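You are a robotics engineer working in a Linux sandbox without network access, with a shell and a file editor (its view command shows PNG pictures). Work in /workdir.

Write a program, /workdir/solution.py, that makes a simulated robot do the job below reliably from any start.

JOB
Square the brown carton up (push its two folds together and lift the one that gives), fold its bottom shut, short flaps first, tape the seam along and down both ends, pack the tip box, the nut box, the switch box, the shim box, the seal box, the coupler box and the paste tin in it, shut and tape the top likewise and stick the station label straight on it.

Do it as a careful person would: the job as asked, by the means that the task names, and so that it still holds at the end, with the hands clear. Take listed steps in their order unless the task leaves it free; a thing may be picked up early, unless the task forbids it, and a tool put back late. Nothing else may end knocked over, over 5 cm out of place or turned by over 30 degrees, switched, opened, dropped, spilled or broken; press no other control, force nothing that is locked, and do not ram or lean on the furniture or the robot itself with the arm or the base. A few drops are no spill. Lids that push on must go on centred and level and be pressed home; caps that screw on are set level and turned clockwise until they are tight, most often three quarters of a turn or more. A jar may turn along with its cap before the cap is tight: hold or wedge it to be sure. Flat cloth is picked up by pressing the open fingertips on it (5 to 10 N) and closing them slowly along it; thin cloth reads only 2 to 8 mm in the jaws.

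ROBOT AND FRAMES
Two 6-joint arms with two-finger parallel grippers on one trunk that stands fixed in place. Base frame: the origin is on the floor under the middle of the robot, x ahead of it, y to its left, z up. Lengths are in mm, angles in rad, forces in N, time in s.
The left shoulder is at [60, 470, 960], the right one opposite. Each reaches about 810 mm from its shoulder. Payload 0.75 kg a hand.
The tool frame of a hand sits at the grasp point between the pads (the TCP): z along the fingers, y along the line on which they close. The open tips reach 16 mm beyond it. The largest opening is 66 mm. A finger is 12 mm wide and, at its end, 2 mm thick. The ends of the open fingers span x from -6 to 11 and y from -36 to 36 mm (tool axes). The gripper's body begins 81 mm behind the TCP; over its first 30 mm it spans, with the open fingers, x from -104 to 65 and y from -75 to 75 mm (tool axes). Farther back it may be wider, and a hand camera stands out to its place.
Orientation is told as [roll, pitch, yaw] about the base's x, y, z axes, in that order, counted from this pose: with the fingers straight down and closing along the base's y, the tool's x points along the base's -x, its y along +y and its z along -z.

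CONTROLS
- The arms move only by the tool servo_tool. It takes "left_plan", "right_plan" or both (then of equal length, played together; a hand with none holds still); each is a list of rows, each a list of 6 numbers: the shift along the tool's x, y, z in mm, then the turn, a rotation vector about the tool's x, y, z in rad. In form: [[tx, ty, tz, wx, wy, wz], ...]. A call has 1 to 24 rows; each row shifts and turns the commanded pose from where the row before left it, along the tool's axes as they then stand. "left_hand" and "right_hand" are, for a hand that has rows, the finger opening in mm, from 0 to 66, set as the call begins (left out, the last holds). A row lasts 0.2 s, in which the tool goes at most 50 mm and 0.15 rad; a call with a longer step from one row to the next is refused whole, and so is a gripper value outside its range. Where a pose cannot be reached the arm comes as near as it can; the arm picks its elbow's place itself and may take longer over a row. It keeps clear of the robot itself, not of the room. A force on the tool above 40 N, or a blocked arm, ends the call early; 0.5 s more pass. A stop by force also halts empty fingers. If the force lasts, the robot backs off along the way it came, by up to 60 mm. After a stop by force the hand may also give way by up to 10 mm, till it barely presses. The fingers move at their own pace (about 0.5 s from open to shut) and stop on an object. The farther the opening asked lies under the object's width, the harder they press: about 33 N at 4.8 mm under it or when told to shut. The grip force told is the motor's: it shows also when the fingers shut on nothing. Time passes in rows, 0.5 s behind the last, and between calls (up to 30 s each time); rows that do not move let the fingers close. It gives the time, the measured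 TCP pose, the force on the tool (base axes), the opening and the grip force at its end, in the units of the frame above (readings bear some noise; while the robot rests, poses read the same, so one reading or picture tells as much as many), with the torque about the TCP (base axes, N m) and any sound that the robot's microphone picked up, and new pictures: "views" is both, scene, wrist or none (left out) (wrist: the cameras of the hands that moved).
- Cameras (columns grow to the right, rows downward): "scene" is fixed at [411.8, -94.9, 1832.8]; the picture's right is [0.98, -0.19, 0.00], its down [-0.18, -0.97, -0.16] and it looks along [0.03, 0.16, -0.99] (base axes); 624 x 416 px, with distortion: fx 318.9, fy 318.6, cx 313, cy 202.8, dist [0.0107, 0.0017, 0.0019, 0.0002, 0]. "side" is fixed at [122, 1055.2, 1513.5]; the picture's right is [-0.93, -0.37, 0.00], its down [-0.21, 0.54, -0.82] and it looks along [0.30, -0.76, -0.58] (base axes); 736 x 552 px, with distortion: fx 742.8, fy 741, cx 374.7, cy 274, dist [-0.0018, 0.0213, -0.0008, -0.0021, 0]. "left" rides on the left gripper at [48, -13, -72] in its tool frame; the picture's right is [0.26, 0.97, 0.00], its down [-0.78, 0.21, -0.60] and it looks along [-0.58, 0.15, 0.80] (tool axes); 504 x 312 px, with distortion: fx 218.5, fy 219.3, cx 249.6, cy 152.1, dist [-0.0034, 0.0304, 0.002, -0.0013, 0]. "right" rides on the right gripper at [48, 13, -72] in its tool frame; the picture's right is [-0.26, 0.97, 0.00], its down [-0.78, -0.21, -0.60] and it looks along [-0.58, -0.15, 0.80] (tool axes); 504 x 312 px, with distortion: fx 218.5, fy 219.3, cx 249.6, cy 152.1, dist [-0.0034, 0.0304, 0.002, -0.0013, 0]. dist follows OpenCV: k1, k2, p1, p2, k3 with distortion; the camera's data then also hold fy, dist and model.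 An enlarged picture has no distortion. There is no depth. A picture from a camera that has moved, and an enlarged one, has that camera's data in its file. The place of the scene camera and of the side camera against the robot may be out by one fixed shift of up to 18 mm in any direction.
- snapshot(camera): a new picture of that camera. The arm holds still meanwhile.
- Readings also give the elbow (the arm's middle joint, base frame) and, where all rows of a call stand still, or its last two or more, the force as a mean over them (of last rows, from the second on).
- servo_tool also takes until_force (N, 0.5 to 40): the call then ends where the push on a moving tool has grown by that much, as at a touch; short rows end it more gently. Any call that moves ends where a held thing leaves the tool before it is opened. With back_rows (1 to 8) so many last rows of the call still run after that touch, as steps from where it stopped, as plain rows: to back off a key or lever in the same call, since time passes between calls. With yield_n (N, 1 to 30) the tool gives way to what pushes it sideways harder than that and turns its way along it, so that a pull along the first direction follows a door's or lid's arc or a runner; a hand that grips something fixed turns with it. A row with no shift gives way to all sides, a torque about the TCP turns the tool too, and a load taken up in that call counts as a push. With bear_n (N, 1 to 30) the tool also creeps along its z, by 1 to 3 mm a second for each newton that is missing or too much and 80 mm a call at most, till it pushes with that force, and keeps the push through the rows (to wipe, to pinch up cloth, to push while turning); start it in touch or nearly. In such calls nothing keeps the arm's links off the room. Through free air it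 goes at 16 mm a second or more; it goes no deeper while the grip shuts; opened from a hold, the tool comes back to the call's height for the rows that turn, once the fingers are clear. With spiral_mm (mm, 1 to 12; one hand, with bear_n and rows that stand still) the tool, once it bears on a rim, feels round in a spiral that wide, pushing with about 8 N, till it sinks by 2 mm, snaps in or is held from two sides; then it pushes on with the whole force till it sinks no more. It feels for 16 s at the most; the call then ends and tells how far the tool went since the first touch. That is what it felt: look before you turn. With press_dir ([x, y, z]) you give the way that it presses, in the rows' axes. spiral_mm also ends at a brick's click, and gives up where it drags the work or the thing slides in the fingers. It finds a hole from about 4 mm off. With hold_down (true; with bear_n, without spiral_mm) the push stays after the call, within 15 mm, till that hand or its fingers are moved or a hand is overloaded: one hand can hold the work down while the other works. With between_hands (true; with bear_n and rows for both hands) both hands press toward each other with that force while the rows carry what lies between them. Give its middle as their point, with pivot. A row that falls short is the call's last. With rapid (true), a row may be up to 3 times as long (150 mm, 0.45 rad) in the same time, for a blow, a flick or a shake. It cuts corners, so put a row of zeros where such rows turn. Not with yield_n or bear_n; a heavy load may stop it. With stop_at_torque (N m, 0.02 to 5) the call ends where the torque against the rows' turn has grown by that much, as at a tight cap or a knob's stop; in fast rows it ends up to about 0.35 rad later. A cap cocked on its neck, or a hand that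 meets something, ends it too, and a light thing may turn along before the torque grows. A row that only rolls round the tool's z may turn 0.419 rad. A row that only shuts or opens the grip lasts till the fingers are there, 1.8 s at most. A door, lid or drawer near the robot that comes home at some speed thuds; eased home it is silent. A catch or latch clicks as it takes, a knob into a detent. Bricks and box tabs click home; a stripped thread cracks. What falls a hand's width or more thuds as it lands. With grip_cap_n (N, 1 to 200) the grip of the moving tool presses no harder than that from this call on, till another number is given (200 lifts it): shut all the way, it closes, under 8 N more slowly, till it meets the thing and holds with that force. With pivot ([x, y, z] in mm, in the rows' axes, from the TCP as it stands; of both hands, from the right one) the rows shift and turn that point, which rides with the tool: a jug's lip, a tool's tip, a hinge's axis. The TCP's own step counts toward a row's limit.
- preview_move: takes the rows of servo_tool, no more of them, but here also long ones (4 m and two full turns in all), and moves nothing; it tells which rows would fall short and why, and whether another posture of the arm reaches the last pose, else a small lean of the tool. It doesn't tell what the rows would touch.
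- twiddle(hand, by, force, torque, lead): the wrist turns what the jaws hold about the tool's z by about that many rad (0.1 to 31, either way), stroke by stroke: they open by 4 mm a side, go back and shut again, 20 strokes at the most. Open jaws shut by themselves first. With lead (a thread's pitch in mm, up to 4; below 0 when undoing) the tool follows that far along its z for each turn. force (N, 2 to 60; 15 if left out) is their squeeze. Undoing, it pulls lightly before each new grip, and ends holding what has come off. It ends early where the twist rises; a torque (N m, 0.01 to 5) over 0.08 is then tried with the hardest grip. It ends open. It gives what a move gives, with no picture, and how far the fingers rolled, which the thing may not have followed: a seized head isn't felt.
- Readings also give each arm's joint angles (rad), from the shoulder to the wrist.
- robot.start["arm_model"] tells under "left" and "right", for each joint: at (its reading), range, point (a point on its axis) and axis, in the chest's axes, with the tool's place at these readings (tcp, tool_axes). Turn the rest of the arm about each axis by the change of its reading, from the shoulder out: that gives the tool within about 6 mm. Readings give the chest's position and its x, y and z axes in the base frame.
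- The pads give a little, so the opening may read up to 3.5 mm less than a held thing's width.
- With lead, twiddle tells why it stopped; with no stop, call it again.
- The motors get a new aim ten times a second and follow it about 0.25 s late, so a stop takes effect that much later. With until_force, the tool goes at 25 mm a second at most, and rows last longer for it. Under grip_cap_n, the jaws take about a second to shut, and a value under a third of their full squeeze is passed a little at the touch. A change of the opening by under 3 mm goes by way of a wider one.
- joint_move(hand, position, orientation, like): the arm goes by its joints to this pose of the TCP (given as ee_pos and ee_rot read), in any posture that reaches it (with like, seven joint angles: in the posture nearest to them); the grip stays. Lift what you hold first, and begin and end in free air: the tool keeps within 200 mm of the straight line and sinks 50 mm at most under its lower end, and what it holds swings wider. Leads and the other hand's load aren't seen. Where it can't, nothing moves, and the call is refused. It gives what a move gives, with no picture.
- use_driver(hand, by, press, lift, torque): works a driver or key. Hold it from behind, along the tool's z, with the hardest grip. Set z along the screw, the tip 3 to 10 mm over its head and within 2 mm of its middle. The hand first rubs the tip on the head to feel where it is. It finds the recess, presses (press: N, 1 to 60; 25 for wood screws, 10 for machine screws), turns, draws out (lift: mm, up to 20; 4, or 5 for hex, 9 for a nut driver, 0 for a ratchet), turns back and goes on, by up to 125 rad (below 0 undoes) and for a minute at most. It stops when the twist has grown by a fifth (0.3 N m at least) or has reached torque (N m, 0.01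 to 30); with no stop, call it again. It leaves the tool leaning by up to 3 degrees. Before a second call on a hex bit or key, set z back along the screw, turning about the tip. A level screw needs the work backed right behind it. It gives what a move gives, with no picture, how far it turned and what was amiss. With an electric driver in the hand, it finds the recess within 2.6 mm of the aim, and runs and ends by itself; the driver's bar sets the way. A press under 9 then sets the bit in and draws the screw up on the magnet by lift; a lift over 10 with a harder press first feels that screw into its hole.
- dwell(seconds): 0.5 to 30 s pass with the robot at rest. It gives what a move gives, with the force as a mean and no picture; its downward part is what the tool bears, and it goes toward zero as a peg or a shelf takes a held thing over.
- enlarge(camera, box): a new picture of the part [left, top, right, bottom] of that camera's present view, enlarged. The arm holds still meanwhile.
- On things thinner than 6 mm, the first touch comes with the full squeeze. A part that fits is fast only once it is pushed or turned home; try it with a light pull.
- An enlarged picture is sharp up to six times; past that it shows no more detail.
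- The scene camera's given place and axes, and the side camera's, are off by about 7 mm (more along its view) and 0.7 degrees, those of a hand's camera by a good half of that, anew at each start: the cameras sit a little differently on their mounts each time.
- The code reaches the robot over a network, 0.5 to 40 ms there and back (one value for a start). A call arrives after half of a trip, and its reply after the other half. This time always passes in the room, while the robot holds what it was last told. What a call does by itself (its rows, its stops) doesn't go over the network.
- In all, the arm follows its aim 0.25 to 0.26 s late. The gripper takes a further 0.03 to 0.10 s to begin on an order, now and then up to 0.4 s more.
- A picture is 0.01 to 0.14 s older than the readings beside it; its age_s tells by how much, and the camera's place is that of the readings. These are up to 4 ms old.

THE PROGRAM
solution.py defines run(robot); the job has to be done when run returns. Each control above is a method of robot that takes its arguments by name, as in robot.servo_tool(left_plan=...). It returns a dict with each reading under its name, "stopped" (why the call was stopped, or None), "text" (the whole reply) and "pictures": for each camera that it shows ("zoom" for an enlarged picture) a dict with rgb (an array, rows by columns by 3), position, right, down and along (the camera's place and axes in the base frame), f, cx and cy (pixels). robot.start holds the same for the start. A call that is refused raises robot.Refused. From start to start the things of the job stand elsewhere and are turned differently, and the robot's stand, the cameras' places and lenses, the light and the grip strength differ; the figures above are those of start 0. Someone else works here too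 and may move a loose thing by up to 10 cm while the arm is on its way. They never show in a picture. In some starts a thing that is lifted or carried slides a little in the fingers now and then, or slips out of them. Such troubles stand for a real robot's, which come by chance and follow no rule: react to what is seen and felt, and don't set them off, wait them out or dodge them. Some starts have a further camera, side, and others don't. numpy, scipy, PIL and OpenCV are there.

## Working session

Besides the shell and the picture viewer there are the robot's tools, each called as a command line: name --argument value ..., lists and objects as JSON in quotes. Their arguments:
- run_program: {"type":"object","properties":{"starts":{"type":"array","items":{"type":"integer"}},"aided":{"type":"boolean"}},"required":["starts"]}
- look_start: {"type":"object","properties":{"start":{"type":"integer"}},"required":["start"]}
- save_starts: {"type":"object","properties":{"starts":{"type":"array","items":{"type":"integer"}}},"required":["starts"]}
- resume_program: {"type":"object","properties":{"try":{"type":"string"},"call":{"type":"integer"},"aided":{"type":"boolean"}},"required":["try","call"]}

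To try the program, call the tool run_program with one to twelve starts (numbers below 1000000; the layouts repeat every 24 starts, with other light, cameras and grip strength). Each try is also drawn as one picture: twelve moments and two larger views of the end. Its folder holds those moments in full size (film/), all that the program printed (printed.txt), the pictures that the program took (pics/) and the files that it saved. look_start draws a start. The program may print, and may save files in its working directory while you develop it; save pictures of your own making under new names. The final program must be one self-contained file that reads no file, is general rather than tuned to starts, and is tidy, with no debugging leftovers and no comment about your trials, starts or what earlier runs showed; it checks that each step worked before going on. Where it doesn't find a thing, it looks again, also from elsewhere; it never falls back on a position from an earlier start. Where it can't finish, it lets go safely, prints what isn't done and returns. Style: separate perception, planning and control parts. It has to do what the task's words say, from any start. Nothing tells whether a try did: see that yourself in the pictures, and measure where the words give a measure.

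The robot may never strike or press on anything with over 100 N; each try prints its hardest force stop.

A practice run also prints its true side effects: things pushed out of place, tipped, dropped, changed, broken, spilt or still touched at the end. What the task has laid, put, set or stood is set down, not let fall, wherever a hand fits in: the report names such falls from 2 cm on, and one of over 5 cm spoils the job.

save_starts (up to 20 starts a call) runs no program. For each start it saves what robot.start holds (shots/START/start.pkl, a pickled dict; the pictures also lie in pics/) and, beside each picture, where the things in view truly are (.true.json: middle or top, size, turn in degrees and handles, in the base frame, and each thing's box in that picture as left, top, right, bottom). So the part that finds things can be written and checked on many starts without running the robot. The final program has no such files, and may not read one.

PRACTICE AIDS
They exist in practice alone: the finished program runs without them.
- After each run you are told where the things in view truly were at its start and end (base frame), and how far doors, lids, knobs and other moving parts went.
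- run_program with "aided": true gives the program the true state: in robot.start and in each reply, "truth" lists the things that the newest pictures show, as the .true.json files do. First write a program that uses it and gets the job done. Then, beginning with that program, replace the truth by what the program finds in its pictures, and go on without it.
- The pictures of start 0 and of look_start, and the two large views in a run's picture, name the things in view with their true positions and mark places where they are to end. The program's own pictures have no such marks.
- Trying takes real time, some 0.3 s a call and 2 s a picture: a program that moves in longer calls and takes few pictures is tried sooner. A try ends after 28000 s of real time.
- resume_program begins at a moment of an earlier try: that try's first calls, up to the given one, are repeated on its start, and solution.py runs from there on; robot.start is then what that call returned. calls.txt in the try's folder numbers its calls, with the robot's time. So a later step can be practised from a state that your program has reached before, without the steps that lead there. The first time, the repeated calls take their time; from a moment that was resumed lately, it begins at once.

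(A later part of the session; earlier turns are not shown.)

run_program --starts '[104,96,100,2,7,9,13,27]' --aided true

```text
start 104: the program ran to its end; ended at 1022 s after 652 calls; force stops 0; side effects: none; picture: runs/072_start104/film.png
truly, at the start (base frame, mm): brown carton middle [360.0, 100.0, 742.0], turned -81.0 degrees; tip box middle [293.0, 298.0, 756.0], turned -108.0 degrees; brown carton inside top [316.0, 94.0, 828.0], turned -81.0 degrees; nut box middle [287.0, 401.0, 758.0], turned -80.0 degrees; switch box middle [364.0, 322.0, 754.0], turned -89.0 degrees; shim box middle [359.0, 444.0, 751.0], turned -92.0 degrees; seal box middle [437.0, 293.0, 755.0], turned -64.0 degrees; coupler box middle [424.0, 398.0, 755.0], turned -98.0 degrees; paste tin middle [505.0, 401.0, 757.0], turned -80.0 degrees; station label middle [516.0, -462.0, 815.0], turned -119.0 degrees; brown carton back wall middle [386.0, -68.0, 752.0], turned to 178.0 degrees (shut 90.0, open 0.0); brown carton back bottom flap middle [293.0, -82.0, 752.0], turned to 0.0 degrees (shut 90.0, open 0.0); brown carton left wall middle [355.0, 135.0, 749.0], turned to 2.0 degrees (shut 90.0, open 0.0); brown carton front bottom flap middle [268.0, 86.0, 742.0], turned to 0.0 degrees (shut 90.0, open 0.0); brown carton back top flap middle [479.0, -54.0, 752.0], turned to 0.0 degrees (shut 90.0, open 0.0); brown carton left bottom flap middle [266.0, 122.0, 749.0], turned to 0.0 degrees (shut 90.0, open 0.0)
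truly, at the end (base frame, mm): brown carton middle [449.0, 14.0, 792.0], turned -37.0 degrees; tip box middle [366.0, 27.0, 763.0], turned -34.0 degrees; brown carton inside top [397.0, -56.0, 748.0], turned -37.0 degrees; nut box middle [327.0, -22.0, 765.0], turned 144.0 degrees; switch box middle [367.0, -100.0, 759.0], turned -34.0 degrees; shim box middle [438.0, -10.0, 754.0], turned -38.0 degrees; seal box middle [433.0, -139.0, 762.0], turned -35.0 degrees; coupler box middle [401.0, -54.0, 758.0], turned -36.0 degrees; paste tin middle [473.0, -83.0, 764.0], turned 3.0 degrees; station label middle [375.0, -93.0, 845.0], turned -127.0 degrees; label feeder middle [538.0, -475.0, 777.0], turned -119.0 degrees; red tape gun middle [453.0, -312.0, 769.0], turned -6.0 degrees
truly, parts that move: brown carton back wall turns from 90 (shut) to 0 (open) degrees: 178 at the start, 45 to 178 on the way, 91.3 at the end; brown carton back bottom flap turns from 90 (shut) to 0 (open) degrees: 0 at the start, -1.6 to 90.3 on the way, 90 at the end; brown carton left wall turns from 90 (shut) to 0 (open) degrees: 2 at the start, 2 to 135 on the way, 88.7 at the end; brown carton front bottom flap turns from 90 (shut) to 0 (open) degrees: 0 at the start, -1.4 to 90.3 on the way, 90 at the end; brown carton back top flap turns from 90 (shut) to 0 (open) degrees: 0 at the start, 0 to 90.3 on the way, 90.1 at the end; brown carton left bottom flap turns from 90 (shut) to 0 (open) degrees: 0 at the start, 0 to 119.7 on the way, 89.7 at the end; brown carton left top flap turns from 90 (shut) to 0 (open) degrees: 0 at the start, 0 to 120.3 on the way, 90 at the end; brown carton front top flap turns from 90 (shut) to 0 (open) degrees: 0 at the start, 0 to 90.3 on the way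, 90.2 at the end
While packing the paste tin: the paste tin has been moved
While packing the paste tin: the paste tin has been moved
OK t=1022 real=1608

start 96: the program ran to its end; ended at 1093 s after 686 calls; force stops 0; side effects: none; picture: runs/072_start96/film.png
truly, at the start (base frame, mm): brown carton middle [417.0, 128.0, 742.0], turned -85.0 degrees; tip box middle [384.0, 328.0, 756.0], turned -64.0 degrees; brown carton inside top [372.0, 124.0, 828.0], turned -85.0 degrees; nut box middle [384.0, 428.0, 758.0], turned -70.0 degrees; switch box middle [450.0, 333.0, 754.0], turned -89.0 degrees; shim box middle [479.0, 428.0, 751.0], turned -85.0 degrees; seal box middle [545.0, 310.0, 755.0], turned -95.0 degrees; coupler box middle [551.0, 404.0, 755.0], turned -109.0 degrees; paste tin middle [641.0, 255.0, 757.0], turned -64.0 degrees; station label middle [633.0, -436.0, 815.0], turned -86.0 degrees; brown carton back bottom flap middle [337.0, -49.0, 752.0], turned to 0.0 degrees (shut 90.0, open 0.0); brown carton right bottom flap middle [344.0, -84.0, 745.0], turned to -0.0 degrees (shut 90.0, open 0.0); brown carton back wall middle [431.0, -41.0, 752.0], turned to 178.0 degrees (shut 90.0, open 0.0); brown carton front bottom flap middle [323.0, 120.0, 742.0], turned to 0.0 degrees (shut 90.0, open 0.0); brown carton right wall middle [434.0, -76.0, 745.0], turned to 2.0 degrees (shut 90.0, open 0.0); brown carton left bottom flap middle [324.0, 156.0, 749.0], turned to 0.0 degrees (shut 90.0, open 0.0)
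truly, at the end (base frame, mm): brown carton middle [490.0, -2.0, 792.0], turned -34.0 degrees; tip box middle [408.0, 7.0, 763.0], turned 146.0 degrees; brown carton inside top [441.0, -74.0, 748.0], turned -34.0 degrees; nut box middle [372.0, -44.0, 765.0], turned 147.0 degrees; switch box middle [414.0, -120.0, 759.0], turned 148.0 degrees; shim box middle [480.0, -27.0, 754.0], turned 145.0 degrees; seal box middle [482.0, -153.0, 762.0], turned -33.0 degrees; coupler box middle [445.0, -73.0, 760.0], turned -33.0 degrees; paste tin middle [516.0, -97.0, 764.0], turned -37.0 degrees; station label middle [418.0, -114.0, 845.0], turned -125.0 degrees
truly, parts that move: brown carton back bottom flap turns from 90 (shut) to 0 (open) degrees: 0 at the start, 0 to 90.3 on the way, 90 at the end; brown carton right bottom flap turns from 90 (shut) to 0 (open) degrees: -0 at the start, -0 to 124.5 on the way, 89.7 at the end; brown carton back wall turns from 90 (shut) to 0 (open) degrees: 178 at the start, 45 to 178 on the way, 92.1 at the end; brown carton front bottom flap turns from 90 (shut) to 0 (open) degrees: 0 at the start, 0 to 90.3 on the way, 90 at the end; brown carton right wall turns from 90 (shut) to 0 (open) degrees: 2 at the start, 2 to 135 on the way, 87.9 at the end; brown carton left bottom flap turns from 90 (shut) to 0 (open) degrees: 0 at the start, 0 to 125.6 on the way, 89.7 at the end; brown carton left wall turns from 90 (shut) to 0 (open) degrees: 2 at the start, 2 to 135 on the way, 87.9 at the end; brown carton left top flap turns from 90 (shut) to 0 (open) degrees: 0 at the start, 0 to 126.4 on the way, 90 at the end
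While fetching the tape gun: the right hand has lost what it held
While fetching the tape gun: a move ended early (stopped in row 1 (right hand): the held thing left the tool; the commanded pose is now the measured one)
While sliding the carton back: the carton was out of sight
While packing the coupler box: the coupler box has been moved
OK t=1093 real=1718

start 100: the program ran to its end; ended at 704 s after 465 calls; force stops 0; side effects: none; picture: runs/072_start100/film.png
truly, at the start (base frame, mm): brown carton middle [437.0, 98.0, 742.0], turned -87.0 degrees; tip box middle [391.0, 321.0, 756.0], turned -92.0 degrees; brown carton inside top [392.0, 96.0, 828.0], turned -87.0 degrees; nut box middle [405.0, 417.0, 758.0], turned -105.0 degrees; switch box middle [465.0, 306.0, 754.0], turned -100.0 degrees; shim box middle [476.0, 424.0, 751.0], turned -87.0 degrees; seal box middle [558.0, 285.0, 755.0], turned -78.0 degrees; coupler box middle [555.0, 400.0, 755.0], turned -61.0 degrees; paste tin middle [650.0, 223.0, 757.0], turned -118.0 degrees; station label middle [416.0, -462.0, 815.0], turned -77.0 degrees; brown carton back bottom flap middle [353.0, -77.0, 752.0], turned to 0.0 degrees (shut 90.0, open 0.0); brown carton back wall middle [446.0, -72.0, 752.0], turned to 178.0 degrees (shut 90.0, open 0.0); brown carton front bottom flap middle [343.0, 93.0, 742.0], turned to 0.0 degrees (shut 90.0, open 0.0); brown carton left bottom flap middle [345.0, 128.0, 749.0], turned to 0.0 degrees (shut 90.0, open 0.0); brown carton back top flap middle [540.0, -66.0, 752.0], turned to 0.0 degrees (shut 90.0, open 0.0); brown carton left wall middle [435.0, 133.0, 749.0], turned to 2.0 degrees (shut 90.0, open 0.0)
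truly, at the end (base frame, mm): brown carton middle [511.0, 69.0, 792.0], turned -89.0 degrees; tip box middle [472.0, 141.0, 763.0], turned 91.0 degrees; brown carton inside top [424.0, 69.0, 748.0], turned -89.0 degrees; nut box middle [408.0, 143.0, 765.0], turned -88.0 degrees; switch box middle [371.0, 65.0, 759.0], turned -87.0 degrees; shim box middle [480.0, 64.0, 754.0], turned 88.0 degrees; seal box middle [385.0, -8.0, 762.0], turned -88.0 degrees; coupler box middle [426.0, 67.0, 760.0], turned 92.0 degrees; paste tin middle [716.0, 151.0, 757.0], turned -121.0 degrees; station label middle [416.0, -462.0, 815.0], turned -77.0 degrees; label feeder middle [441.0, -456.0, 777.0], turned -77.0 degrees; brown carton left top flap middle [423.0, 187.0, 882.0], turned to -0.0 degrees (shut 90.0, open 0.0)
truly, parts that move: brown carton back bottom flap turns from 90 (shut) to 0 (open) degrees: 0 at the start, 0 to 90.3 on the way, 90 at the end; brown carton back wall turns from 90 (shut) to 0 (open) degrees: 178 at the start, 45 to 178 on the way, 92.1 at the end; brown carton front bottom flap turns from 90 (shut) to 0 (open) degrees: 0 at the start, 0 to 90.3 on the way, 90 at the end; brown carton left bottom flap turns from 90 (shut) to 0 (open) degrees: 0 at the start, 0 to 124.7 on the way, 89.8 at the end; brown carton back top flap turns from 90 (shut) to 0 (open) degrees: 0 at the start, 0 to 1.3 on the way, 0.9 at the end; brown carton left wall turns from 90 (shut) to 0 (open) degrees: 2 at the start, 2 to 135 on the way, 87.9 at the end; brown carton left top flap turns from 90 (shut) to 0 (open) degrees: 0 at the start, 0 to 0 on the way, -0 at the end; brown carton front top flap turns from 90 (shut) to 0 (open) degrees: 0 at the start, 0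 to 1.5 on the way, 0.4 at the end
While packing the paste tin: the jaws have missed the paste tin
While packing the paste tin: the left hand has no room to work
While packing the paste tin: the left hand has no room to work
While packing the paste tin: the left hand has no room to work
While packing the paste tin: the left hand has no room to work
While packing the paste tin: the left hand has no room to work
While packing the paste tin: the left hand has no room to work
While packing the paste tin: the left hand has no room to work
FAIL 17 packing the paste tin Failed('packing the paste tin') line ['attempt:1508'] call 463

start 2: the program ran to its end; ended at 581 s after 367 calls; force stops 0; side effects: spares tips is still touched; picture: runs/072_start2/film.png
truly, at the start (base frame, mm): brown carton middle [379.0, 104.0, 742.0], turned -77.0 degrees; tip box middle [273.0, 320.0, 756.0], turned -83.0 degrees; brown carton inside top [336.0, 94.0, 828.0], turned -77.0 degrees; nut box middle [281.0, 404.0, 758.0], turned -92.0 degrees; switch box middle [383.0, 299.0, 754.0], turned -83.0 degrees; shim box middle [359.0, 402.0, 751.0], turned -85.0 degrees; seal box middle [475.0, 344.0, 755.0], turned -87.0 degrees; coupler box middle [474.0, 448.0, 755.0], turned -100.0 degrees; paste tin middle [554.0, 298.0, 757.0], turned -118.0 degrees; station label middle [495.0, -450.0, 815.0], turned -77.0 degrees; brown carton front bottom flap middle [288.0, 83.0, 742.0], turned to 0.0 degrees (shut 90.0, open 0.0); brown carton left bottom flap middle [284.0, 118.0, 749.0], turned to 0.0 degrees (shut 90.0, open 0.0); brown carton back bottom flap middle [325.0, -83.0, 752.0], turned to 0.0 degrees (shut 90.0, open 0.0); brown carton left wall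 middle [372.0, 138.0, 749.0], turned to 2.0 degrees (shut 90.0, open 0.0); brown carton back wall middle [416.0, -62.0, 752.0], turned to 178.0 degrees (shut 90.0, open 0.0); brown carton right bottom flap middle [336.0, -116.0, 745.0], turned to -0.0 degrees (shut 90.0, open 0.0)
truly, at the end (base frame, mm): brown carton middle [399.0, 66.0, 915.0], turned -87.0 degrees; tip box middle [393.0, 140.0, 966.0], turned 92.0 degrees; brown carton inside top [444.0, 68.0, 829.0], turned -87.0 degrees; nut box middle [281.0, 404.0, 758.0], turned -92.0 degrees; switch box middle [383.0, 299.0, 754.0], turned -83.0 degrees; shim box middle [359.0, 402.0, 751.0], turned -85.0 degrees; seal box middle [475.0, 344.0, 755.0], turned -87.0 degrees; coupler box middle [474.0, 448.0, 755.0], turned -100.0 degrees; paste tin middle [554.0, 298.0, 757.0], turned -118.0 degrees; station label middle [495.0, -450.0, 815.0], turned -77.0 degrees; brown carton front top flap middle [306.0, 62.0, 915.0], turned to 0.8 degrees (shut 90.0, open 0.0); brown carton front bottom flap middle [450.0, 68.0, 872.0], turned to 90.1 degrees (shut 90.0, open 0.0); brown carton left wall middle [394.0, 185.0, 828.0], turned to 88.4 degrees (shut 90.0, open 0.0); brown carton left bottom flap middle [443.0, 144.0, 830.0], turned to 89.9 degrees (shut 90.0, open 0.0); brown carton left top flap middle [304.0, 181.0, 828.0], turned to -0.0 degrees (shut 90.0, open 0.0); brown carton back bottom flap middle [450.0, 64.0, 785.0], turned to 90.1 degrees (shut 90.0, open 0.0)
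truly, parts that move: brown carton front bottom flap turns from 90 (shut) to 0 (open) degrees: 0 at the start, 0 to 90.3 on the way, 90.1 at the end; brown carton left bottom flap turns from 90 (shut) to 0 (open) degrees: 0 at the start, 0 to 122.5 on the way, 89.9 at the end; brown carton back bottom flap turns from 90 (shut) to 0 (open) degrees: 0 at the start, 0 to 90.3 on the way, 90.1 at the end; brown carton left wall turns from 90 (shut) to 0 (open) degrees: 2 at the start, 2 to 135 on the way, 88.4 at the end; brown carton back wall turns from 90 (shut) to 0 (open) degrees: 178 at the start, 45 to 178 on the way, 91.6 at the end; brown carton right bottom flap turns from 90 (shut) to 0 (open) degrees: -0 at the start, -0 to 121.9 on the way, 89.9 at the end; brown carton right wall turns from 90 (shut) to 0 (open) degrees: 2 at the start, 2 to 135 on the way, 88.4 at the end; brown carton left top flap turns from 90 (shut) to 0 (open) degrees: 0 at the start, 0 to 0 on the way, -0 at the end
While packing the tip box: the carton is not to be seen
While packing the tip box: the carton is not to be seen
While packing the tip box: the carton is not to be seen
While packing the tip box: the carton is not to be seen
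While packing the tip box: the carton is not to be seen
While packing the tip box: the carton is not to be seen
While packing the tip box: the carton is not to be seen
While packing the tip box: the carton is not to be seen
FAIL 11 packing the tip box Failed('packing the tip box') line ['attempt:1508'] call 364

start 7: the program ran to its end; ended at 583 s after 370 calls; force stops 4, the hardest at 58 N; side effects: spares is still touched; spares tips is still touched; picture: runs/072_start7/film.png
truly, at the start (base frame, mm): tip box middle [295.0, 316.0, 756.0], turned -87.0 degrees; brown carton inside top [299.0, 101.0, 828.0], turned -76.0 degrees; nut box middle [309.0, 432.0, 758.0], turned -92.0 degrees; switch box middle [391.0, 309.0, 754.0], turned -102.0 degrees; shim box middle [377.0, 441.0, 751.0], turned -86.0 degrees; seal box middle [482.0, 294.0, 755.0], turned -95.0 degrees; coupler box middle [467.0, 407.0, 755.0], turned -86.0 degrees; paste tin middle [565.0, 326.0, 757.0], turned -58.0 degrees; station label middle [365.0, -486.0, 815.0], turned -106.0 degrees; brown carton back wall middle [383.0, -53.0, 752.0], turned to 178.0 degrees (shut 90.0, open 0.0); brown carton back bottom flap middle [292.0, -76.0, 752.0], turned to 0.0 degrees (shut 90.0, open 0.0); brown carton right wall middle [392.0, -88.0, 745.0], turned to 2.0 degrees (shut 90.0, open 0.0); brown carton back top flap middle [474.0, -31.0, 752.0], turned to 0.0 degrees (shut 90.0, open 0.0); brown carton right bottom flap middle [304.0, -109.0, 745.0], turned to -0.0 degrees (shut 90.0, open 0.0); brown carton right top flap middle [479.0, -66.0, 745.0], turned to -0.0 degrees (shut 90.0, open 0.0); brown carton front bottom flap middle [252.0, 89.0, 742.0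], turned to 0.0 degrees (shut 90.0, open 0.0)
truly, at the end (base frame, mm): brown carton middle [429.0, 50.0, 916.0], turned -91.0 degrees; tip box middle [422.0, 132.0, 940.0], turned 89.0 degrees; nut box middle [309.0, 432.0, 758.0], turned -92.0 degrees; switch box middle [391.0, 309.0, 754.0], turned -102.0 degrees; shim box middle [377.0, 441.0, 751.0], turned -86.0 degrees; seal box middle [482.0, 294.0, 755.0], turned -95.0 degrees; coupler box middle [467.0, 407.0, 755.0], turned -86.0 degrees; paste tin middle [565.0, 326.0, 757.0], turned -58.0 degrees; station label middle [365.0, -486.0, 815.0], turned -106.0 degrees; brown carton front top flap middle [335.0, 51.0, 914.0], turned to 1.0 degrees (shut 90.0, open 0.0); brown carton front bottom flap middle [480.0, 50.0, 873.0], turned to 90.1 degrees (shut 90.0, open 0.0); brown carton left wall middle [431.0, 170.0, 829.0], turned to 88.3 degrees (shut 90.0, open 0.0); brown carton left bottom flap middle [477.0, 126.0, 830.0], turned to 89.9 degrees (shut 90.0, open 0.0); brown carton left top flap middle [341.0, 171.0, 828.0], turned to -0.0 degrees (shut 90.0, open 0.0); brown carton back bottom flap middle [480.0, 45.0, 785.0], turned to 90.1 degrees (shut 90.0, open 0.0); brown carton right bottom flap middle [475.0, -31.0, 828.0], turned to 89.9 degrees (shut 90.0, open 0.0)
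truly, parts that move: brown carton back wall turns from 90 (shut) to 0 (open) degrees: 178 at the start, 45 to 178 on the way, 91.7 at the end; brown carton back bottom flap turns from 90 (shut) to 0 (open) degrees: 0 at the start, -0.5 to 90.3 on the way, 90.1 at the end; brown carton right wall turns from 90 (shut) to 0 (open) degrees: 2 at the start, 2 to 135 on the way, 88.3 at the end; brown carton back top flap turns from 90 (shut) to 0 (open) degrees: 0 at the start, 0 to 1.3 on the way, 1.3 at the end; brown carton right bottom flap turns from 90 (shut) to 0 (open) degrees: -0 at the start, -0 to 121.6 on the way, 89.9 at the end; brown carton right top flap turns from 90 (shut) to 0 (open) degrees: -0 at the start, -0 to -0 on the way, -0 at the end; brown carton front bottom flap turns from 90 (shut) to 0 (open) degrees: 0 at the start, 0 to 90.3 on the way, 90.1 at the end; brown carton left top flap turns from 90 (shut) to 0 (open) degrees: 0 at the start, 0 to 0 on the way, -0 at the end
While packing the tip box: the carton was out of sight
While packing the tip box: a move ended early (stopped in row 8 (left hand): the force on the tool passed its limit at 42 N (the readings are from after the stop); the commanded pose is now the measured one)
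While packing the tip box: the carton is not to be seen
While packing the tip box: the carton is not to be seen
While packing the tip box: the carton is not to be seen
While packing the tip box: a move ended early (stopped in row 7 (left hand): the force on the tool passed its limit at 58 N (the readings are from after the stop); the commanded pose is now the measured one)
While packing the tip box: a move ended early (stopped in row 7 (left hand): the force on the tool passed its limit at 55 N (the readings are from after the stop); the commanded pose is now the measured one)
While packing the tip box: a move ended early (stopped in row 7 (left hand): the force on the tool passed its limit at 46 N (the readings are from after the stop); the commanded pose is now the measured one)
FAIL 11 packing the tip box Failed('packing the tip box') line ['attempt:1508'] call 367

start 9: the program ran to its end; ended at 1107 s after 674 calls; force stops 0; side effects: none; picture: runs/072_start9/film.png
truly, at the start (base frame, mm): brown carton middle [396.0, 128.0, 742.0], turned -86.0 degrees; tip box middle [299.0, 306.0, 756.0], turned -80.0 degrees; brown carton inside top [352.0, 125.0, 828.0], turned -86.0 degrees; nut box middle [284.0, 444.0, 758.0], turned -80.0 degrees; switch box middle [378.0, 305.0, 754.0], turned -92.0 degrees; shim box middle [373.0, 393.0, 751.0], turned -73.0 degrees; seal box middle [481.0, 328.0, 755.0], turned -109.0 degrees; coupler box middle [501.0, 416.0, 755.0], turned -107.0 degrees; paste tin middle [563.0, 332.0, 757.0], turned -91.0 degrees; station label middle [398.0, -496.0, 815.0], turned -76.0 degrees; brown carton back bottom flap middle [314.0, -48.0, 752.0], turned to 0.0 degrees (shut 90.0, open 0.0); brown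 carton right bottom flap middle [321.0, -82.0, 745.0], turned to -0.0 degrees (shut 90.0, open 0.0); brown carton back wall middle [408.0, -41.0, 752.0], turned to 178.0 degrees (shut 90.0, open 0.0); brown carton front bottom flap middle [303.0, 122.0, 742.0], turned to 0.0 degrees (shut 90.0, open 0.0); brown carton right wall middle [410.0, -77.0, 745.0], turned to 2.0 degrees (shut 90.0, open 0.0); brown carton left bottom flap middle [304.0, 157.0, 749.0], turned to 0.0 degrees (shut 90.0, open 0.0)
truly, at the end (base frame, mm): brown carton middle [443.0, 22.0, 792.0], turned -32.0 degrees; tip box middle [361.0, 31.0, 763.0], turned 149.0 degrees; brown carton inside top [396.0, -51.0, 748.0], turned -32.0 degrees; switch box middle [371.0, -97.0, 759.0], turned -31.0 degrees; shim box middle [430.0, -7.0, 754.0], turned 145.0 degrees; seal box middle [437.0, -138.0, 762.0], turned -26.0 degrees; coupler box middle [397.0, -52.0, 758.0], turned -34.0 degrees; paste tin middle [471.0, -74.0, 764.0], turned -34.0 degrees; station label middle [378.0, -93.0, 845.0], turned -122.0 degrees; label feeder middle [423.0, -489.0, 777.0], turned -76.0 degrees
truly, parts that move: brown carton back bottom flap turns from 90 (shut) to 0 (open) degrees: 0 at the start, 0 to 90.3 on the way, 90 at the end; brown carton right bottom flap turns from 90 (shut) to 0 (open) degrees: -0 at the start, -0 to 121.1 on the way, 89.7 at the end; brown carton back wall turns from 90 (shut) to 0 (open) degrees: 178 at the start, 45 to 178 on the way, 90.9 at the end; brown carton front bottom flap turns from 90 (shut) to 0 (open) degrees: 0 at the start, 0 to 90.3 on the way, 90 at the end; brown carton right wall turns from 90 (shut) to 0 (open) degrees: 2 at the start, 2 to 135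 on the way, 89.1 at the end; brown carton left bottom flap turns from 90 (shut) to 0 (open) degrees: 0 at the start, 0 to 125.8 on the way, 89.7 at the end; brown carton left wall turns from 90 (shut) to 0 (open) degrees: 2 at the start, 2 to 135 on the way, 89.1 at the end; brown carton left top flap turns from 90 (shut) to 0 (open) degrees: 0 at the start, 0 to 128.5 on the way, 90 at the end
While standing it on its top: the carton has not come upright
OK t=1107 real=1756

start 13: the program ran to its end; ended at 1063 s after 655 calls; force stops 0; side effects: none; picture: runs/072_start13/film.png
truly, at the start (base frame, mm): brown carton middle [413.0, 105.0, 742.0], turned -90.0 degrees; tip box middle [298.0, 305.0, 756.0], turned -87.0 degrees; brown carton inside top [368.0, 105.0, 828.0], turned -90.0 degrees; nut box middle [298.0, 410.0, 758.0], turned -94.0 degrees; switch box middle [378.0, 305.0, 754.0], turned -92.0 degrees; shim box middle [378.0, 410.0, 751.0], turned -85.0 degrees; seal box middle [458.0, 305.0, 755.0], turned -88.0 degrees; coupler box middle [458.0, 410.0, 755.0], turned -93.0 degrees; paste tin middle [538.0, 330.0, 757.0], turned -90.0 degrees; station label middle [403.0, -445.0, 815.0], turned -90.0 degrees; brown carton back bottom flap middle [319.0, -65.0, 752.0], turned to 0.0 degrees (shut 90.0, open 0.0); brown carton front bottom flap middle [319.0, 105.0, 742.0], turned to 0.0 degrees (shut 90.0, open 0.0); brown carton left bottom flap middle [323.0, 140.0, 749.0], turned to 0.0 degrees (shut 90.0, open 0.0); brown carton back wall middle [413.0, -65.0, 752.0], turned to 178.0 degrees (shut 90.0, open 0.0); brown carton left wall middle [413.0, 140.0, 749.0], turned to 2.0 degrees (shut 90.0, open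 0.0); brown carton back top flap middle [507.0, -65.0, 752.0], turned to 0.0 degrees (shut 90.0, open 0.0)
truly, at the end (base frame, mm): brown carton middle [452.0, 15.0, 792.0], turned -36.0 degrees; tip box middle [367.0, 30.0, 763.0], turned 143.0 degrees; brown carton inside top [401.0, -55.0, 748.0], turned -36.0 degrees; nut box middle [331.0, -23.0, 765.0], turned -37.0 degrees; switch box middle [369.0, -99.0, 759.0], turned -34.0 degrees; shim box middle [439.0, -11.0, 754.0], turned 140.0 degrees; seal box middle [439.0, -138.0, 762.0], turned -36.0 degrees; coupler box middle [402.0, -55.0, 758.0], turned 143.0 degrees; paste tin middle [472.0, -83.0, 764.0], turned -6.0 degrees; station label middle [376.0, -91.0, 845.0], turned -127.0 degrees; label feeder middle [429.0, -445.0, 777.0], turned -90.0 degrees; red tape gun middle [441.0, -285.0, 769.0], turned 5.0 degrees
truly, parts that move: brown carton back bottom flap turns from 90 (shut) to 0 (open) degrees: 0 at the start, -1.6 to 90.3 on the way, 90 at the end; brown carton front bottom flap turns from 90 (shut) to 0 (open) degrees: 0 at the start, -1.5 to 90.3 on the way, 90 at the end; brown carton left bottom flap turns from 90 (shut) to 0 (open) degrees: 0 at the start, 0 to 123 on the way, 89.7 at the end; brown carton back wall turns from 90 (shut) to 0 (open) degrees: 178 at the start, 45 to 178 on the way, 90.8 at the end; brown carton left wall turns from 90 (shut) to 0 (open) degrees: 2 at the start, 2 to 135 on the way, 89.2 at the end; brown carton back top flap turns from 90 (shut) to 0 (open) degrees: 0 at the start, 0 to 90.3 on the way, 90.1 at the end; brown carton left top flap turns from 90 (shut) to 0 (open) degrees: 0 at the start, 0 to 124.5 on the way, 90 at the end; brown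 carton front top flap turns from 90 (shut) to 0 (open) degrees: 0 at the start, 0 to 90.3 on the way, 90.2 at the end
OK t=1063 real=1707

start 27: the program ran to its end; ended at 1025 s after 628 calls; force stops 0; side effects: none; picture: runs/072_start27/film.png
truly, at the start (base frame, mm): brown carton middle [423.0, 117.0, 742.0], turned -82.0 degrees; tip box middle [386.0, 309.0, 756.0], turned -97.0 degrees; brown carton inside top [379.0, 111.0, 828.0], turned -82.0 degrees; nut box middle [398.0, 410.0, 758.0], turned -94.0 degrees; switch box middle [475.0, 322.0, 754.0], turned -90.0 degrees; shim box middle [487.0, 419.0, 751.0], turned -65.0 degrees; seal box middle [559.0, 327.0, 755.0], turned -112.0 degrees; coupler box middle [583.0, 424.0, 755.0], turned -78.0 degrees; paste tin middle [654.0, 222.0, 757.0], turned -94.0 degrees; station label middle [404.0, -458.0, 815.0], turned -101.0 degrees; brown carton front bottom flap middle [330.0, 105.0, 742.0], turned to 0.0 degrees (shut 90.0, open 0.0); brown carton back bottom flap middle [353.0, -64.0, 752.0], turned to 0.0 degrees (shut 90.0, open 0.0); brown carton left bottom flap middle [329.0, 140.0, 749.0], turned to 0.0 degrees (shut 90.0, open 0.0); brown carton back wall middle [446.0, -51.0, 752.0], turned to 178.0 degrees (shut 90.0, open 0.0); brown carton left wall middle [418.0, 152.0, 749.0], turned to 2.0 degrees (shut 90.0, open 0.0); brown carton front top flap middle [516.0, 130.0, 742.0], turned to 0.0 degrees (shut 90.0, open 0.0)
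truly, at the end (base frame, mm): brown carton middle [489.0, -4.0, 792.0], turned -35.0 degrees; tip box middle [405.0, 5.0, 763.0], turned 146.0 degrees; brown carton inside top [440.0, -76.0, 748.0], turned -35.0 degrees; nut box middle [370.0, -45.0, 765.0], turned -35.0 degrees; switch box middle [414.0, -117.0, 759.0], turned 148.0 degrees; shim box middle [477.0, -30.0, 754.0], turned 146.0 degrees; seal box middle [483.0, -155.0, 762.0], turned -31.0 degrees; coupler box middle [444.0, -73.0, 759.0], turned 146.0 degrees; paste tin middle [515.0, -100.0, 764.0], turned -98.0 degrees; station label middle [404.0, -458.0, 815.0], turned -101.0 degrees; red tape gun middle [616.0, -343.0, 786.0], turned 7.0 degrees; brown carton right wall middle [542.0, -146.0, 792.0], turned to 88.5 degrees (shut 90.0, open 0.0); brown carton right top flap middle [506.0, -122.0, 839.0], turned to 90.0 degrees (shut 90.0, open 0.0); label feeder middle [429.0, -463.0, 777.0], turned -101.0 degrees; brown carton back wall middle [394.0, -150.0, 792.0], turned to 91.5 degrees (shut 90.0, open 0.0); brown carton back top flap middle [419.0, -114.0, 843.0], turned to 90.1 degrees (shut 90.0, open 0.0)
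truly, parts that move: brown carton front bottom flap turns from 90 (shut) to 0 (open) degrees: 0 at the start, 0 to 90.3 on the way, 90 at the end; brown carton back bottom flap turns from 90 (shut) to 0 (open) degrees: 0 at the start, 0 to 90.3 on the way, 90 at the end; brown carton left bottom flap turns from 90 (shut) to 0 (open) degrees: 0 at the start, 0 to 122.1 on the way, 89.8 at the end; brown carton back wall turns from 90 (shut) to 0 (open) degrees: 178 at the start, 45 to 178 on the way, 91.5 at the end; brown carton left wall turns from 90 (shut) to 0 (open) degrees: 2 at the start, 2 to 135 on the way, 88.5 at the end; brown carton front top flap turns from 90 (shut) to 0 (open) degrees: 0 at the start, 0 to 90.3 on the way, 90.3 at the end; brown carton left top flap turns from 90 (shut) to 0 (open) degrees: 0 at the start, 0 to 123.1 on the way, 90 at the end; brown carton back top flap turns from 90 (shut) to 0 (open) degrees: 0 at the start, 0 to 90.3 on the way, 90.1 at the end
While taping the bottom: the tape has not taken hold all over the first half of the seam
While taping the top: the tape has not taken hold all over the first half of the seam
While putting the tape gun back: a move ended early (stopped in row 15 (right hand): the held thing left the tool; the commanded pose is now the measured one)
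While putting the tape gun back: the right hand has lost what it held
While putting the tape gun back: the right hand has lost what it held
While putting the tape gun back: the right hand has lost what it held
While putting the tape gun back: the right hand has lost what it held
While putting the tape gun back: the right hand has lost what it held
While putting the tape gun back: the right hand has lost what it held
While putting the tape gun back: the right hand has lost what it held
FAIL 23 putting the tape gun back Failed('putting the tape gun back') line ['attempt:1508'] call 625
```

```bash
cd /workdir && for s in 2 7; do sed -n '/STEP 10 /,/STEP 11 /p' runs/072_start$s/dev.txt | grep -v plan | tail -5 | cut -c1-200; done; sed -n '/STEP 22 /,$p' runs/072_start27/dev.txt | grep -v "plan " | cut -c1-210 | head -120
```

```text
[304 499s]   mv l [395. 214. 848.] give [ 0. -0. -1.] F [ 4. -1. -7.] g56 r [404. -87. 848.] give [-1. -0. -0.] F [ 2.  2. -9.] g56 C [399.  63.  93.  92.  90.  nan  90.  nan  90.]
[305 499s] see carton False 0.51 75 [400.  65.  92.  90.   0.   0.   0.   0.   0.] ERR [  0.6   1.5  -0.5  -1.6 -89.9   nan -89.9   nan -89.9]
[307 499s] see carton False 0.52 76 [400.  65.  92.  90.   0.   0.   0.   0.   0.] ERR [  0.6   1.5  -0.5  -1.6 -89.9   nan -89.9   nan -89.9]
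[314 514s] see carton True 0.69 101 [359.1  63.3  91.9  89.7   0.    0.    0.    0.    0. ] ERR None
[315 517s] STEP 11 packing the tip box
[294 483s]   mv l [395. 215. 849.] give [0. 0. 0.] F [ 5. -0. -8.] g56 r [404. -84. 848.] give [-1.  1. -1.] F [ 4.  2. -8.] g56 C [402.  65.  92.  92.  90.  nan  90.  nan  90.]
[295 483s] see carton False 0.54 80 [400.  65.  92.  90.   0.   0.   0.   0.   0.] ERR [ -2.3   0.1  -0.   -1.7 -89.9   nan -89.9   nan -89.9]
[297 483s] see carton False 0.54 80 [400.  65.  92.  90.   0.   0.   0.   0.   0.] ERR [ -2.3   0.1  -0.   -1.7 -89.9   nan -89.9   nan -89.9]
[302 495s] see carton True 0.70 103 [360.2  66.2  91.2  89.6   0.    0.    0.    0.    0. ] ERR None
[303 498s] STEP 11 packing the tip box
[550 904s] STEP 22 taping the top
[551 904s]   mv r [ 590. -173.  972.] give [-3. -3. -9.] F [-3. -1. -2.] g22 C [442. -77. 145.  88.   0.  90.  90.  90.  nan]
[551 904s]       roller [-157.     0.2  -54.4] tilt 5 cant -1.2 skew -1.8 hold [-178.7   36.5   -8.8] 36.7 Fw 0.3
[552 904s] hold None 0.47 23 [-184.9   34.5   -2.9   36.4] true [-178.7   36.5   -8.8] 36.7 roller err [ 6.8  5.3 -7.6]
[553 906s]   mv r [ 573. -160.  983.] give [-1. -1. -4.] F [12.  5. -6.] g22 C [442. -77. 145.  88.   0.  90.  90.  90.  nan]
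[553 906s]       roller [-131.1    2.   -42.6] tilt 4 cant -0.2 skew -0.4 hold [-178.4   37.2   -8.6] 36.9 Fw 0.5
[554 907s]   !! ['heard: rip']
[554 907s]   mv r [ 572. -154.  988.] give [ 3. -1. -3.] F [-6. -8. -5.] g22 C [442. -77. 145.  88.   0.  90.  90.  90.  nan]
[554 907s]       roller [-129.5   -0.3  -38.7] tilt 4 cant -0.1 skew -3.5 hold [-179.1   35.9   -8.6] 36.7 Fw 3.4
[555 908s]   mv r [ 570. -153.  987.] give [ 3. -1. -4.] F [-3. -6. -6.] g23 C [442. -77. 145.  88.   0.  90.  90.  90.  nan]
[555 908s]       roller [-129.8   -3.3  -39.4] tilt 5 cant -0.8 skew -3.4 hold [-179.3   36.1   -8.2] 36.1 Fw 5.1
[556 909s]   mv r [ 571. -155.  988.] give [ 5. -4. -4.] F [ 0. -7. -5.] g23 C [442. -77. 145.  88.   0.  90.  90.  90.  nan]
[556 909s]       roller [-131.8   -2.3  -40.3] tilt 5 cant -0.9 skew -3.3 hold [-180.4   36.2   -8.1] 36.2 Fw 6.5
[557 911s]   mv r [ 568. -154.  999.] give [ 2. -4. -4.] F [ 10.  -2. -10.] g23 C [442. -77. 145.  88.   0.  90.  90.  90.  nan]
[557 911s]       roller [-131.5   -0.9  -27.8] tilt 6 cant -0.8 skew -2.9 hold [-179.4   36.1   -8.5] 36.1 Fw 7.3
[558 912s]   !! ['heard: rip']
[558 912s]   mv r [ 564. -151. 1007.] give [-0. -1. -6.] F [12.  0. -7.] g23 C [442. -77. 145.  88.   0.  90.  90.  90.  nan]
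[558 912s]       roller [-129.9   -1.9  -20.5] tilt 7 cant -0.8 skew -2.4 hold [-179.8   36.1   -7.9] 36.2 Fw 5.9
[559 913s]   mv r [ 562. -148. 1019.] give [ 1.  1. -2.] F [  7.  -2. -10.] g23 C [442. -77. 145.  88.   0.  90.  90.  90.  nan]
[559 913s]       roller [-131.1   -3.4   -9.2] tilt 8 cant -0.9 skew -2.5 hold [-180.    35.3   -8.1] 36.3 Fw 5.8
[560 914s]   mv r [ 559. -148. 1021.] give [ 1. -1. -4.] F [20.  3. -4.] g23 C [442. -77. 145.  88.   0.  90.  90.  90.  nan]
[560 914s]       roller [-130.6   -2.6   -6.7] tilt 9 cant -0.8 skew -2.3 hold [-179.2   35.8   -7.8] 36.2 Fw 6.2
[561 915s]   !! ['heard: rip']
[561 915s]   mv r [ 549. -139. 1033.] give [-1.  7.  4.] F [16.  4.  1.] g23 C [442. -77. 145.  88.   0.  90.  90.  90.  nan]
[561 915s]       roller [-124.4   -7.9    4.4] tilt 11 cant -1.8 skew -3.0 hold [-179.6   36.2   -8. ] 36.1 Fw 4.7
[562 916s]   mv r [ 551. -139. 1031.] give [3. 6. 7.] F [ 1. -5.  6.] g23 C [442. -77. 145.  88.   0.  90.  90.  90.  nan]
[562 916s]       roller [-124.7   -9.2    3.4] tilt 11 cant -1.8 skew -3.1 hold [-179.3   37.1   -7.3] 36.5 Fw 5.2
[563 917s]   mv r [ 552. -139. 1032.] give [ 6.  6. 11.] F [-0. -6.  7.] g23 C [442. -77. 145.  88.   0.  90.  90.  90.  nan]
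[563 917s]       roller [-124.3   -7.5    3.6] tilt 11 cant -1.1 skew -4.1 hold [-179.4   36.9   -7.4] 37.4 Fw 6.0
[564 918s]   mv r [ 555. -148. 1019.] give [-1.  1. -4.] F [13.  7. -3.] g22 C [442. -77. 145.  88.   0.  90.  90.  90.  nan]
[564 918s]       roller [-135.1    1.4   -9.8] tilt 12 cant -0.0 skew -1.3 hold [-180.    36.5   -7.7] 37.0 Fw 0.2
[565 921s]   mv r [ 535. -133. 1041.] give [-3.  1. -8.] F [-4. -4. -3.] g22 C [442. -77. 145.  88.   0.  90.  90.  90.  nan]
[565 921s]       roller [-107.8    1.3   13.6] tilt 11 cant 0.1 skew 0.9 hold [-179.5   36.    -7.7] 37.2 Fw 0.5
[566 923s]   mv r [ 536. -132. 1039.] give [-2.  3. -4.] F [-1.  0.  2.] g22 C [442. -77. 145.  88.   0.  90.  90.  90.  nan]
[566 923s]       roller [-108.4    0.4   10.5] tilt 11 cant 0.1 skew -0.7 hold [-180.3   35.9   -7.9] 37.2 Fw 0.5
[567 924s]   mv r [ 534. -133. 1039.] give [0. 1. 0.] F [9. 6. 7.] g22 C [442. -77. 145.  88.   0.  90.  90.  90.  nan]
[567 924s]       roller [-107.6    0.7   10.5] tilt 11 cant -0.0 skew -0.6 hold [-180.3   36.4   -7.1] 37.4 Fw 0.4
[568 926s]   !! ['heard: rip']
[568 926s]   mv r [ 508. -116. 1039.] give [ 5. -3.  0.] F [9. 5. 4.] g22 C [442. -77. 145.  88.   0.  90.  90.  90.  nan]
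[568 926s]       roller [-67.3   2.2  10.9] tilt 8 cant -0.0 skew 0.1 hold [-180.3   35.9   -7.5] 37.5 Fw 1.3
[569 928s]   !! ['heard: rip']
[569 928s]   mv r [ 471.  -90. 1036.] give [ 4. -2. -0.] F [8. 5. 5.] g22 C [442. -77. 145.  88.   0.  90.  90.  90.  nan]
[569 928s]       roller [ 5.4  1.1 11.6] tilt -1 cant -0.0 skew 0.6 hold [-180.1   35.6   -7.1] 37.3 Fw 1.1
[569] PRINT While taping the top: the tape has not taken hold all over the first half of the seam
[570 929s]   !! ['heard: rip']
[570 929s]   mv r [ 471.  -89. 1036.] give [ 3.  0. -0.] F [6. 5. 4.] g22 C [442. -77. 145.  88.   0.  90.  90.  90.  nan]
[570 929s]       roller [ 6.6  0.4 11.6] tilt -1 cant -0.1 skew 0.9 hold [-179.9   35.6   -7.5] 37.4 Fw 0.9
[571 931s]   mv r [ 446. -117. 1079.] give [-3.  1. -4.] F [ 6.  5. -5.] g22 C [442. -77. 145.  88.   0.  90.  90.  90.  nan]
[571 931s]       roller [10.6 37.8 55.4] tilt -1 cant 0.2 skew -0.1 hold [-179.2   36.    -6.8] 37.1 Fw 0.9
[572 931s] see carton True 0.97 66 [450.7 -76.7 145.8  85.2   0.   90.   90.   90.   90. ] ERR [ 9.   0.1  0.3 -3.3 -0.1 -0.3  0.  -0.3  nan]
[573 933s]   mv r [ 446. -117. 1080.] give [-3.  1. -3.] F [ 5.  4. -6.] g22 C [442. -77. 145.  88.   0.  90.  90.  90.  nan]
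[573 933s]       roller [ 9.8 38.1 55.3] tilt -0 cant 0.3 skew 0.9 hold [-180.6   35.3   -7. ] 37.3 Fw 0.9
[574 937s]   !! ['heard: snap']
[574 937s]   mv r [ 594. -171.  986.] give [ 0.  3. -2.] F [-11.  -5.  -7.] g22 C [442. -77. 145.  88.   0.  90.  90.  90.  nan]
[574 937s]       roller [-161.8   -0.1  -42.7] tilt 6 cant -0.0 skew 0.2 hold [-181.3   36.    -8.5] 37.5 Fw 0.6
[575 939s]   mv l [393. -40. 852.] give [ 2. -5.  6.] F [-1.  4. 22.] g52 C [442. -77. 145.  88.   0.  90.  90.  90.  nan]
[576 940s]   mv r [ 594. -171.  986.] give [ 1.  4. -2.] F [-11.  -4.  -6.] g22 C [442. -77. 145.  88.   0.  90.  90.  90.  nan]
[576 940s]       roller [-161.8   -0.1  -42.7] tilt 6 cant -0.0 skew 0.2 hold [-181.5   36.2   -9. ] 37.6 Fw 0.6
[577 940s] hold None 0.47 30 [-183.9   34.5   -2.6   37.5] true [-181.5   36.2   -9. ] 37.6 roller err [ 2.8  3.9 -6.5]
[578 941s]   mv r [ 575. -161.  983.] give [-1.  0. -3.] F [14.  6. -3.] g22 C [442. -77. 145.  88.   0.  90.  90.  90.  nan]
[578 941s]       roller [-137.    -0.6  -44.9] tilt 5 cant -0.8 skew 0.5 hold [-180.9   36.5   -8.2] 37.5 Fw 0.1
[579 942s]   !! ['heard: rip']
[579 942s]   mv r [ 574. -158.  986.] give [ 3. -0. -2.] F [-7. -8. -5.] g22 C [442. -77. 145.  88.   0.  90.  90.  90.  nan]
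[579 942s]       roller [-131.8   -1.2  -43.3] tilt 4 cant -0.9 skew -2.6 hold [-182.4   36.7   -8.5] 37.5 Fw 3.8
[580 944s]   mv r [ 570. -154.  985.] give [-2.  3. -4.] F [-6. -6. -6.] g23 C [442. -77. 145.  88.   0.  90.  90.  90.  nan]
[580 944s]       roller [-131.3   -3.3  -44.3] tilt 5 cant -0.9 skew -3.1 hold [-181.9   35.6   -8.1] 37.2 Fw 4.5
[581 945s]   mv r [ 571. -155.  986.] give [ 1. -1. -5.] F [-1. -7. -5.] g23 C [442. -77. 145.  88.   0.  90.  90.  90.  nan]
[581 945s]       roller [-131.    -2.9  -43.8] tilt 5 cant -0.8 skew -2.7 hold [-182.6   35.4   -7.5] 37.1 Fw 5.9
[582 946s]   !! ['heard: rip']
[582 946s]   mv r [ 569. -155.  999.] give [ 2. -1. -4.] F [  9.  -4. -10.] g23 C [442. -77. 145.  88.   0.  90.  90.  90.  nan]
[582 946s]       roller [-131.    -1.9  -29.3] tilt 5 cant -1.0 skew -3.3 hold [-180.8   36.1   -7.8] 37.3 Fw 7.8
[583 947s]   mv r [ 565. -152. 1006.] give [-3.  1. -6.] F [16.  3. -5.] g23 C [442. -77. 145.  88.   0.  90.  90.  90.  nan]
[583 947s]       roller [-132.1   -2.2  -23.5] tilt 7 cant -0.8 skew -2.4 hold [-181.4   35.4   -8. ] 37.1 Fw 5.7
[584 948s]   !! ['heard: rip']
[584 948s]   mv r [ 563. -149. 1019.] give [-1.  3. -2.] F [  6.  -2. -10.] g23 C [442. -77. 146.  88.  -0.  90.  90.  90.  nan]
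[584 948s]       roller [-130.6   -3.3  -10.8] tilt 8 cant -0.9 skew -2.9 hold [-181.3   35.8   -8.3] 37.3 Fw 5.8
[585 950s]   mv r [ 567. -155. 1014.] give [-1.  2. -4.] F [14.  7. -4.] g22 C [442. -77. 146.  88.   0.  90.  90.  90.  nan]
[585 950s]       roller [-139.2   -2.2  -17. ] tilt 8 cant -1.0 skew 0.4 hold [-182.6   35.5   -7.7] 37.5 Fw 0.2
[586 952s]   mv r [ 539. -135. 1043.] give [-2.  2. -6.] F [0. 1. 0.] g22 C [442. -77. 146.  88.   0.  90.  90.  90.  nan]
[586 952s]       roller [-114.7   -2.4   12.4] tilt 12 cant -1.0 skew 0.5 hold [-182.4   35.6   -7.5] 37.3 Fw 0.8
[587 954s]   !! ['heard: rip']
[587 954s]   mv r [ 540. -135. 1042.] give [ 2.  4. -0.] F [ 6.  5. 10.] g22 C [442. -77. 146.  88.   0.  90.  90.  90.  nan]
[587 954s]       roller [-112.4   -4.3   10.7] tilt 11 cant -0.9 skew 0.2 hold [-183.2   36.8   -6.7] 38.1 Fw 0.6
[588 955s]   mv r [ 539. -135. 1041.] give [ 1.  2. -1.] F [6. 4. 2.] g22 C [442. -77. 146.  88.   0.  90.  90.  90.  nan]
[588 955s]       roller [-112.2   -2.8   10.7] tilt 11 cant -0.9 skew 0.2 hold [-182.3   35.9   -6.7] 37.9 Fw 0.6
[589 957s]   !! ['heard: rip']
[589 957s]   mv r [ 511. -119. 1041.] give [ 4. -3.  0.] F [6. 4. 3.] g22 C [442. -77. 146.  88.   0.  90.  90.  90.  nan]
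[589 957s]       roller [-67.1   2.   10.6] tilt 7 cant -0.1 skew 0.0 hold [-182.7   37.    -6.9] 38.2 Fw 1.2
[590 959s]   !! ['heard: rip']
[590 959s]   mv r [ 474.  -94. 1037.] give [ 2. -4. -1.] F [6. 3. 2.] g22 C [442. -77. 146.  88.   0.  90.  90.  90.  nan]
[590 959s]       roller [ 3.1  1.7 12.1] tilt -1 cant 0.1 skew 1.7 hold [-180.6   36.2   -6.6] 38.0 Fw 1.2
[591 961s]   mv l [352.  -9. 882.] give [-0. -1. -1.] F [ 4. -7. -5.] g53 C [442. -77. 146.  88.   0.  90.  90.  90.  nan]
[595 968s]   mv l [478. -19. 850.] give [0. 0. 2.] F [ 4. -2.  7.] g52 C [442. -77. 146.  88.   0.  90.  90.  90.  nan]
[596 969s]   mv l [477. -20. 849.] give [0. 0. 2.] F [-5.  4. 11.] g52 C [442. -77. 145.  88.   0.  90.  90.  90.  nan]
[597 971s]   mv l [477. -20. 850.] give [0. 0. 4.] F [-10.   8.  20.] g52 C [442. -77. 145.  88.   0.  90.  90.  90.  nan]
[598 972s]   mv l [478. -20. 850.] give [ 0. -0.  5.] F [-1.  1. 28.] g52 C [442. -77. 145.  88.   0.  90.  90.  90.  nan]
[599 976s]   !! ['heard: rip, rip']
[599 976s]   mv r [ 396.  -38. 1040.] give [ 4. -0.  0.] F [5. 6. 4.] g22 C [442. -77. 145.  88.   0.  90.  90.  90.  nan]
[599 976s]       roller [57.8  0.2 10.3] tilt 11 cant -0.1 skew -1.3 hold [-181.3   36.1   -6.3] 38.3 Fw 1.0
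[600 978s]   !! ['heard: rip, rip']
[600 978s]   mv r [ 356.  -12. 1039.] give [ 4. -2. -1.] F [-3. -7.  1.] g22 C [442. -77. 145.  88.   0.  90.  90.  90.  nan]
[600 978s]       roller [106.    1.   10.3] tilt 11 cant -0.0 skew -1.4 hold [-180.2   36.2   -5.9] 38.0 Fw 1.4
[601 981s]   mv r [ 248.   62. 1010.] give [-3.  3. -4.] F [  0. -11.  -5.] g22 C [442. -77. 145.  88.   0.  90.  90.  90.  nan]
[601 981s]       roller [142.    1.6  10.4] tilt 43 cant -0.1 skew 0.1 hold [-179.1   36.    -6. ] 38.5 Fw 0.6
[602 983s]   mv r [235.  70. 970.] give [-3.  2. -5.] F [  1. -12.  -4.] g22 C [442. -77. 145.  88.   0.  90.  90.  90.  nan]
[602 983s]       roller [139.7   1.9 -17. ] tilt 50 cant -0.1 skew -0.1 hold [-178.6   35.6   -5.8] 38.3 Fw 0.4
[603 984s]   !! ['heard: rip']
[603 984s]   mv r [237.  68. 973.] give [-3.  1. -8.] F [-4. -8. -3.] g23 C [442. -77. 145.  88.   0.  90.  90.  90.  nan]
[603 984s]       roller [137.6  -0.4 -17.2] tilt 49 cant -0.1 skew -1.4 hold [-180.4   35.2   -5.9] 36.6 Fw 4.5
[604 986s]   mv r [237.  68. 973.] give [ -5.   3. -13.] F [-4. -7. -4.] g23 C [442. -77. 145.  88.   0.  90.  90.  90.  nan]
[604 986s]       roller [137.3  -1.5 -15.5] tilt 49 cant -1.1 skew -0.7 hold [-179.7   35.3   -6.4] 36.7 Fw 5.8
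[605 987s]   mv r [234.  71. 966.] give [-4.  3. -9.] F [-5. -4. -2.] g23 C [442. -77. 145.  88.   0.  90.  90.  90.  nan]
[605 987s]       roller [137.7  -3.  -20.3] tilt 51 cant -1.2 skew -1.2 hold [-180.    36.    -6.3] 36.5 Fw 5.9
[606 988s]   !! ['heard: rip']
[606 988s]   mv r [230.  71. 949.] give [ -5.   1. -10.] F [-6.  5. -1.] g23 C [442. -77. 145.  88.   0.  90.  90.  90.  nan]
[606 988s]       roller [139.2  -1.  -33.8] tilt 52 cant -1.1 skew -0.9 hold [-178.9   36.1   -5.7] 36.6 Fw 6.5
[607 989s]   !! ['heard: rip']
[607 989s]   mv r [229.  72. 935.] give [-5.  1. -8.] F [-7.  3. -0.] g23 C [442. -77. 145.  88.   0.  90.  90.  90.  nan]
[607 989s]       roller [137.6  -1.1 -45.7] tilt 53 cant -1.0 skew -1.2 hold [-179.4   34.9   -5.5] 36.6 Fw 7.1
[608 990s]   mv r [233.  71. 930.] give [ 1. -1. -5.] F [ 0. 15. -8.] g23 C [442. -77. 145.  88.   0.  90.  90.  90.  nan]
```

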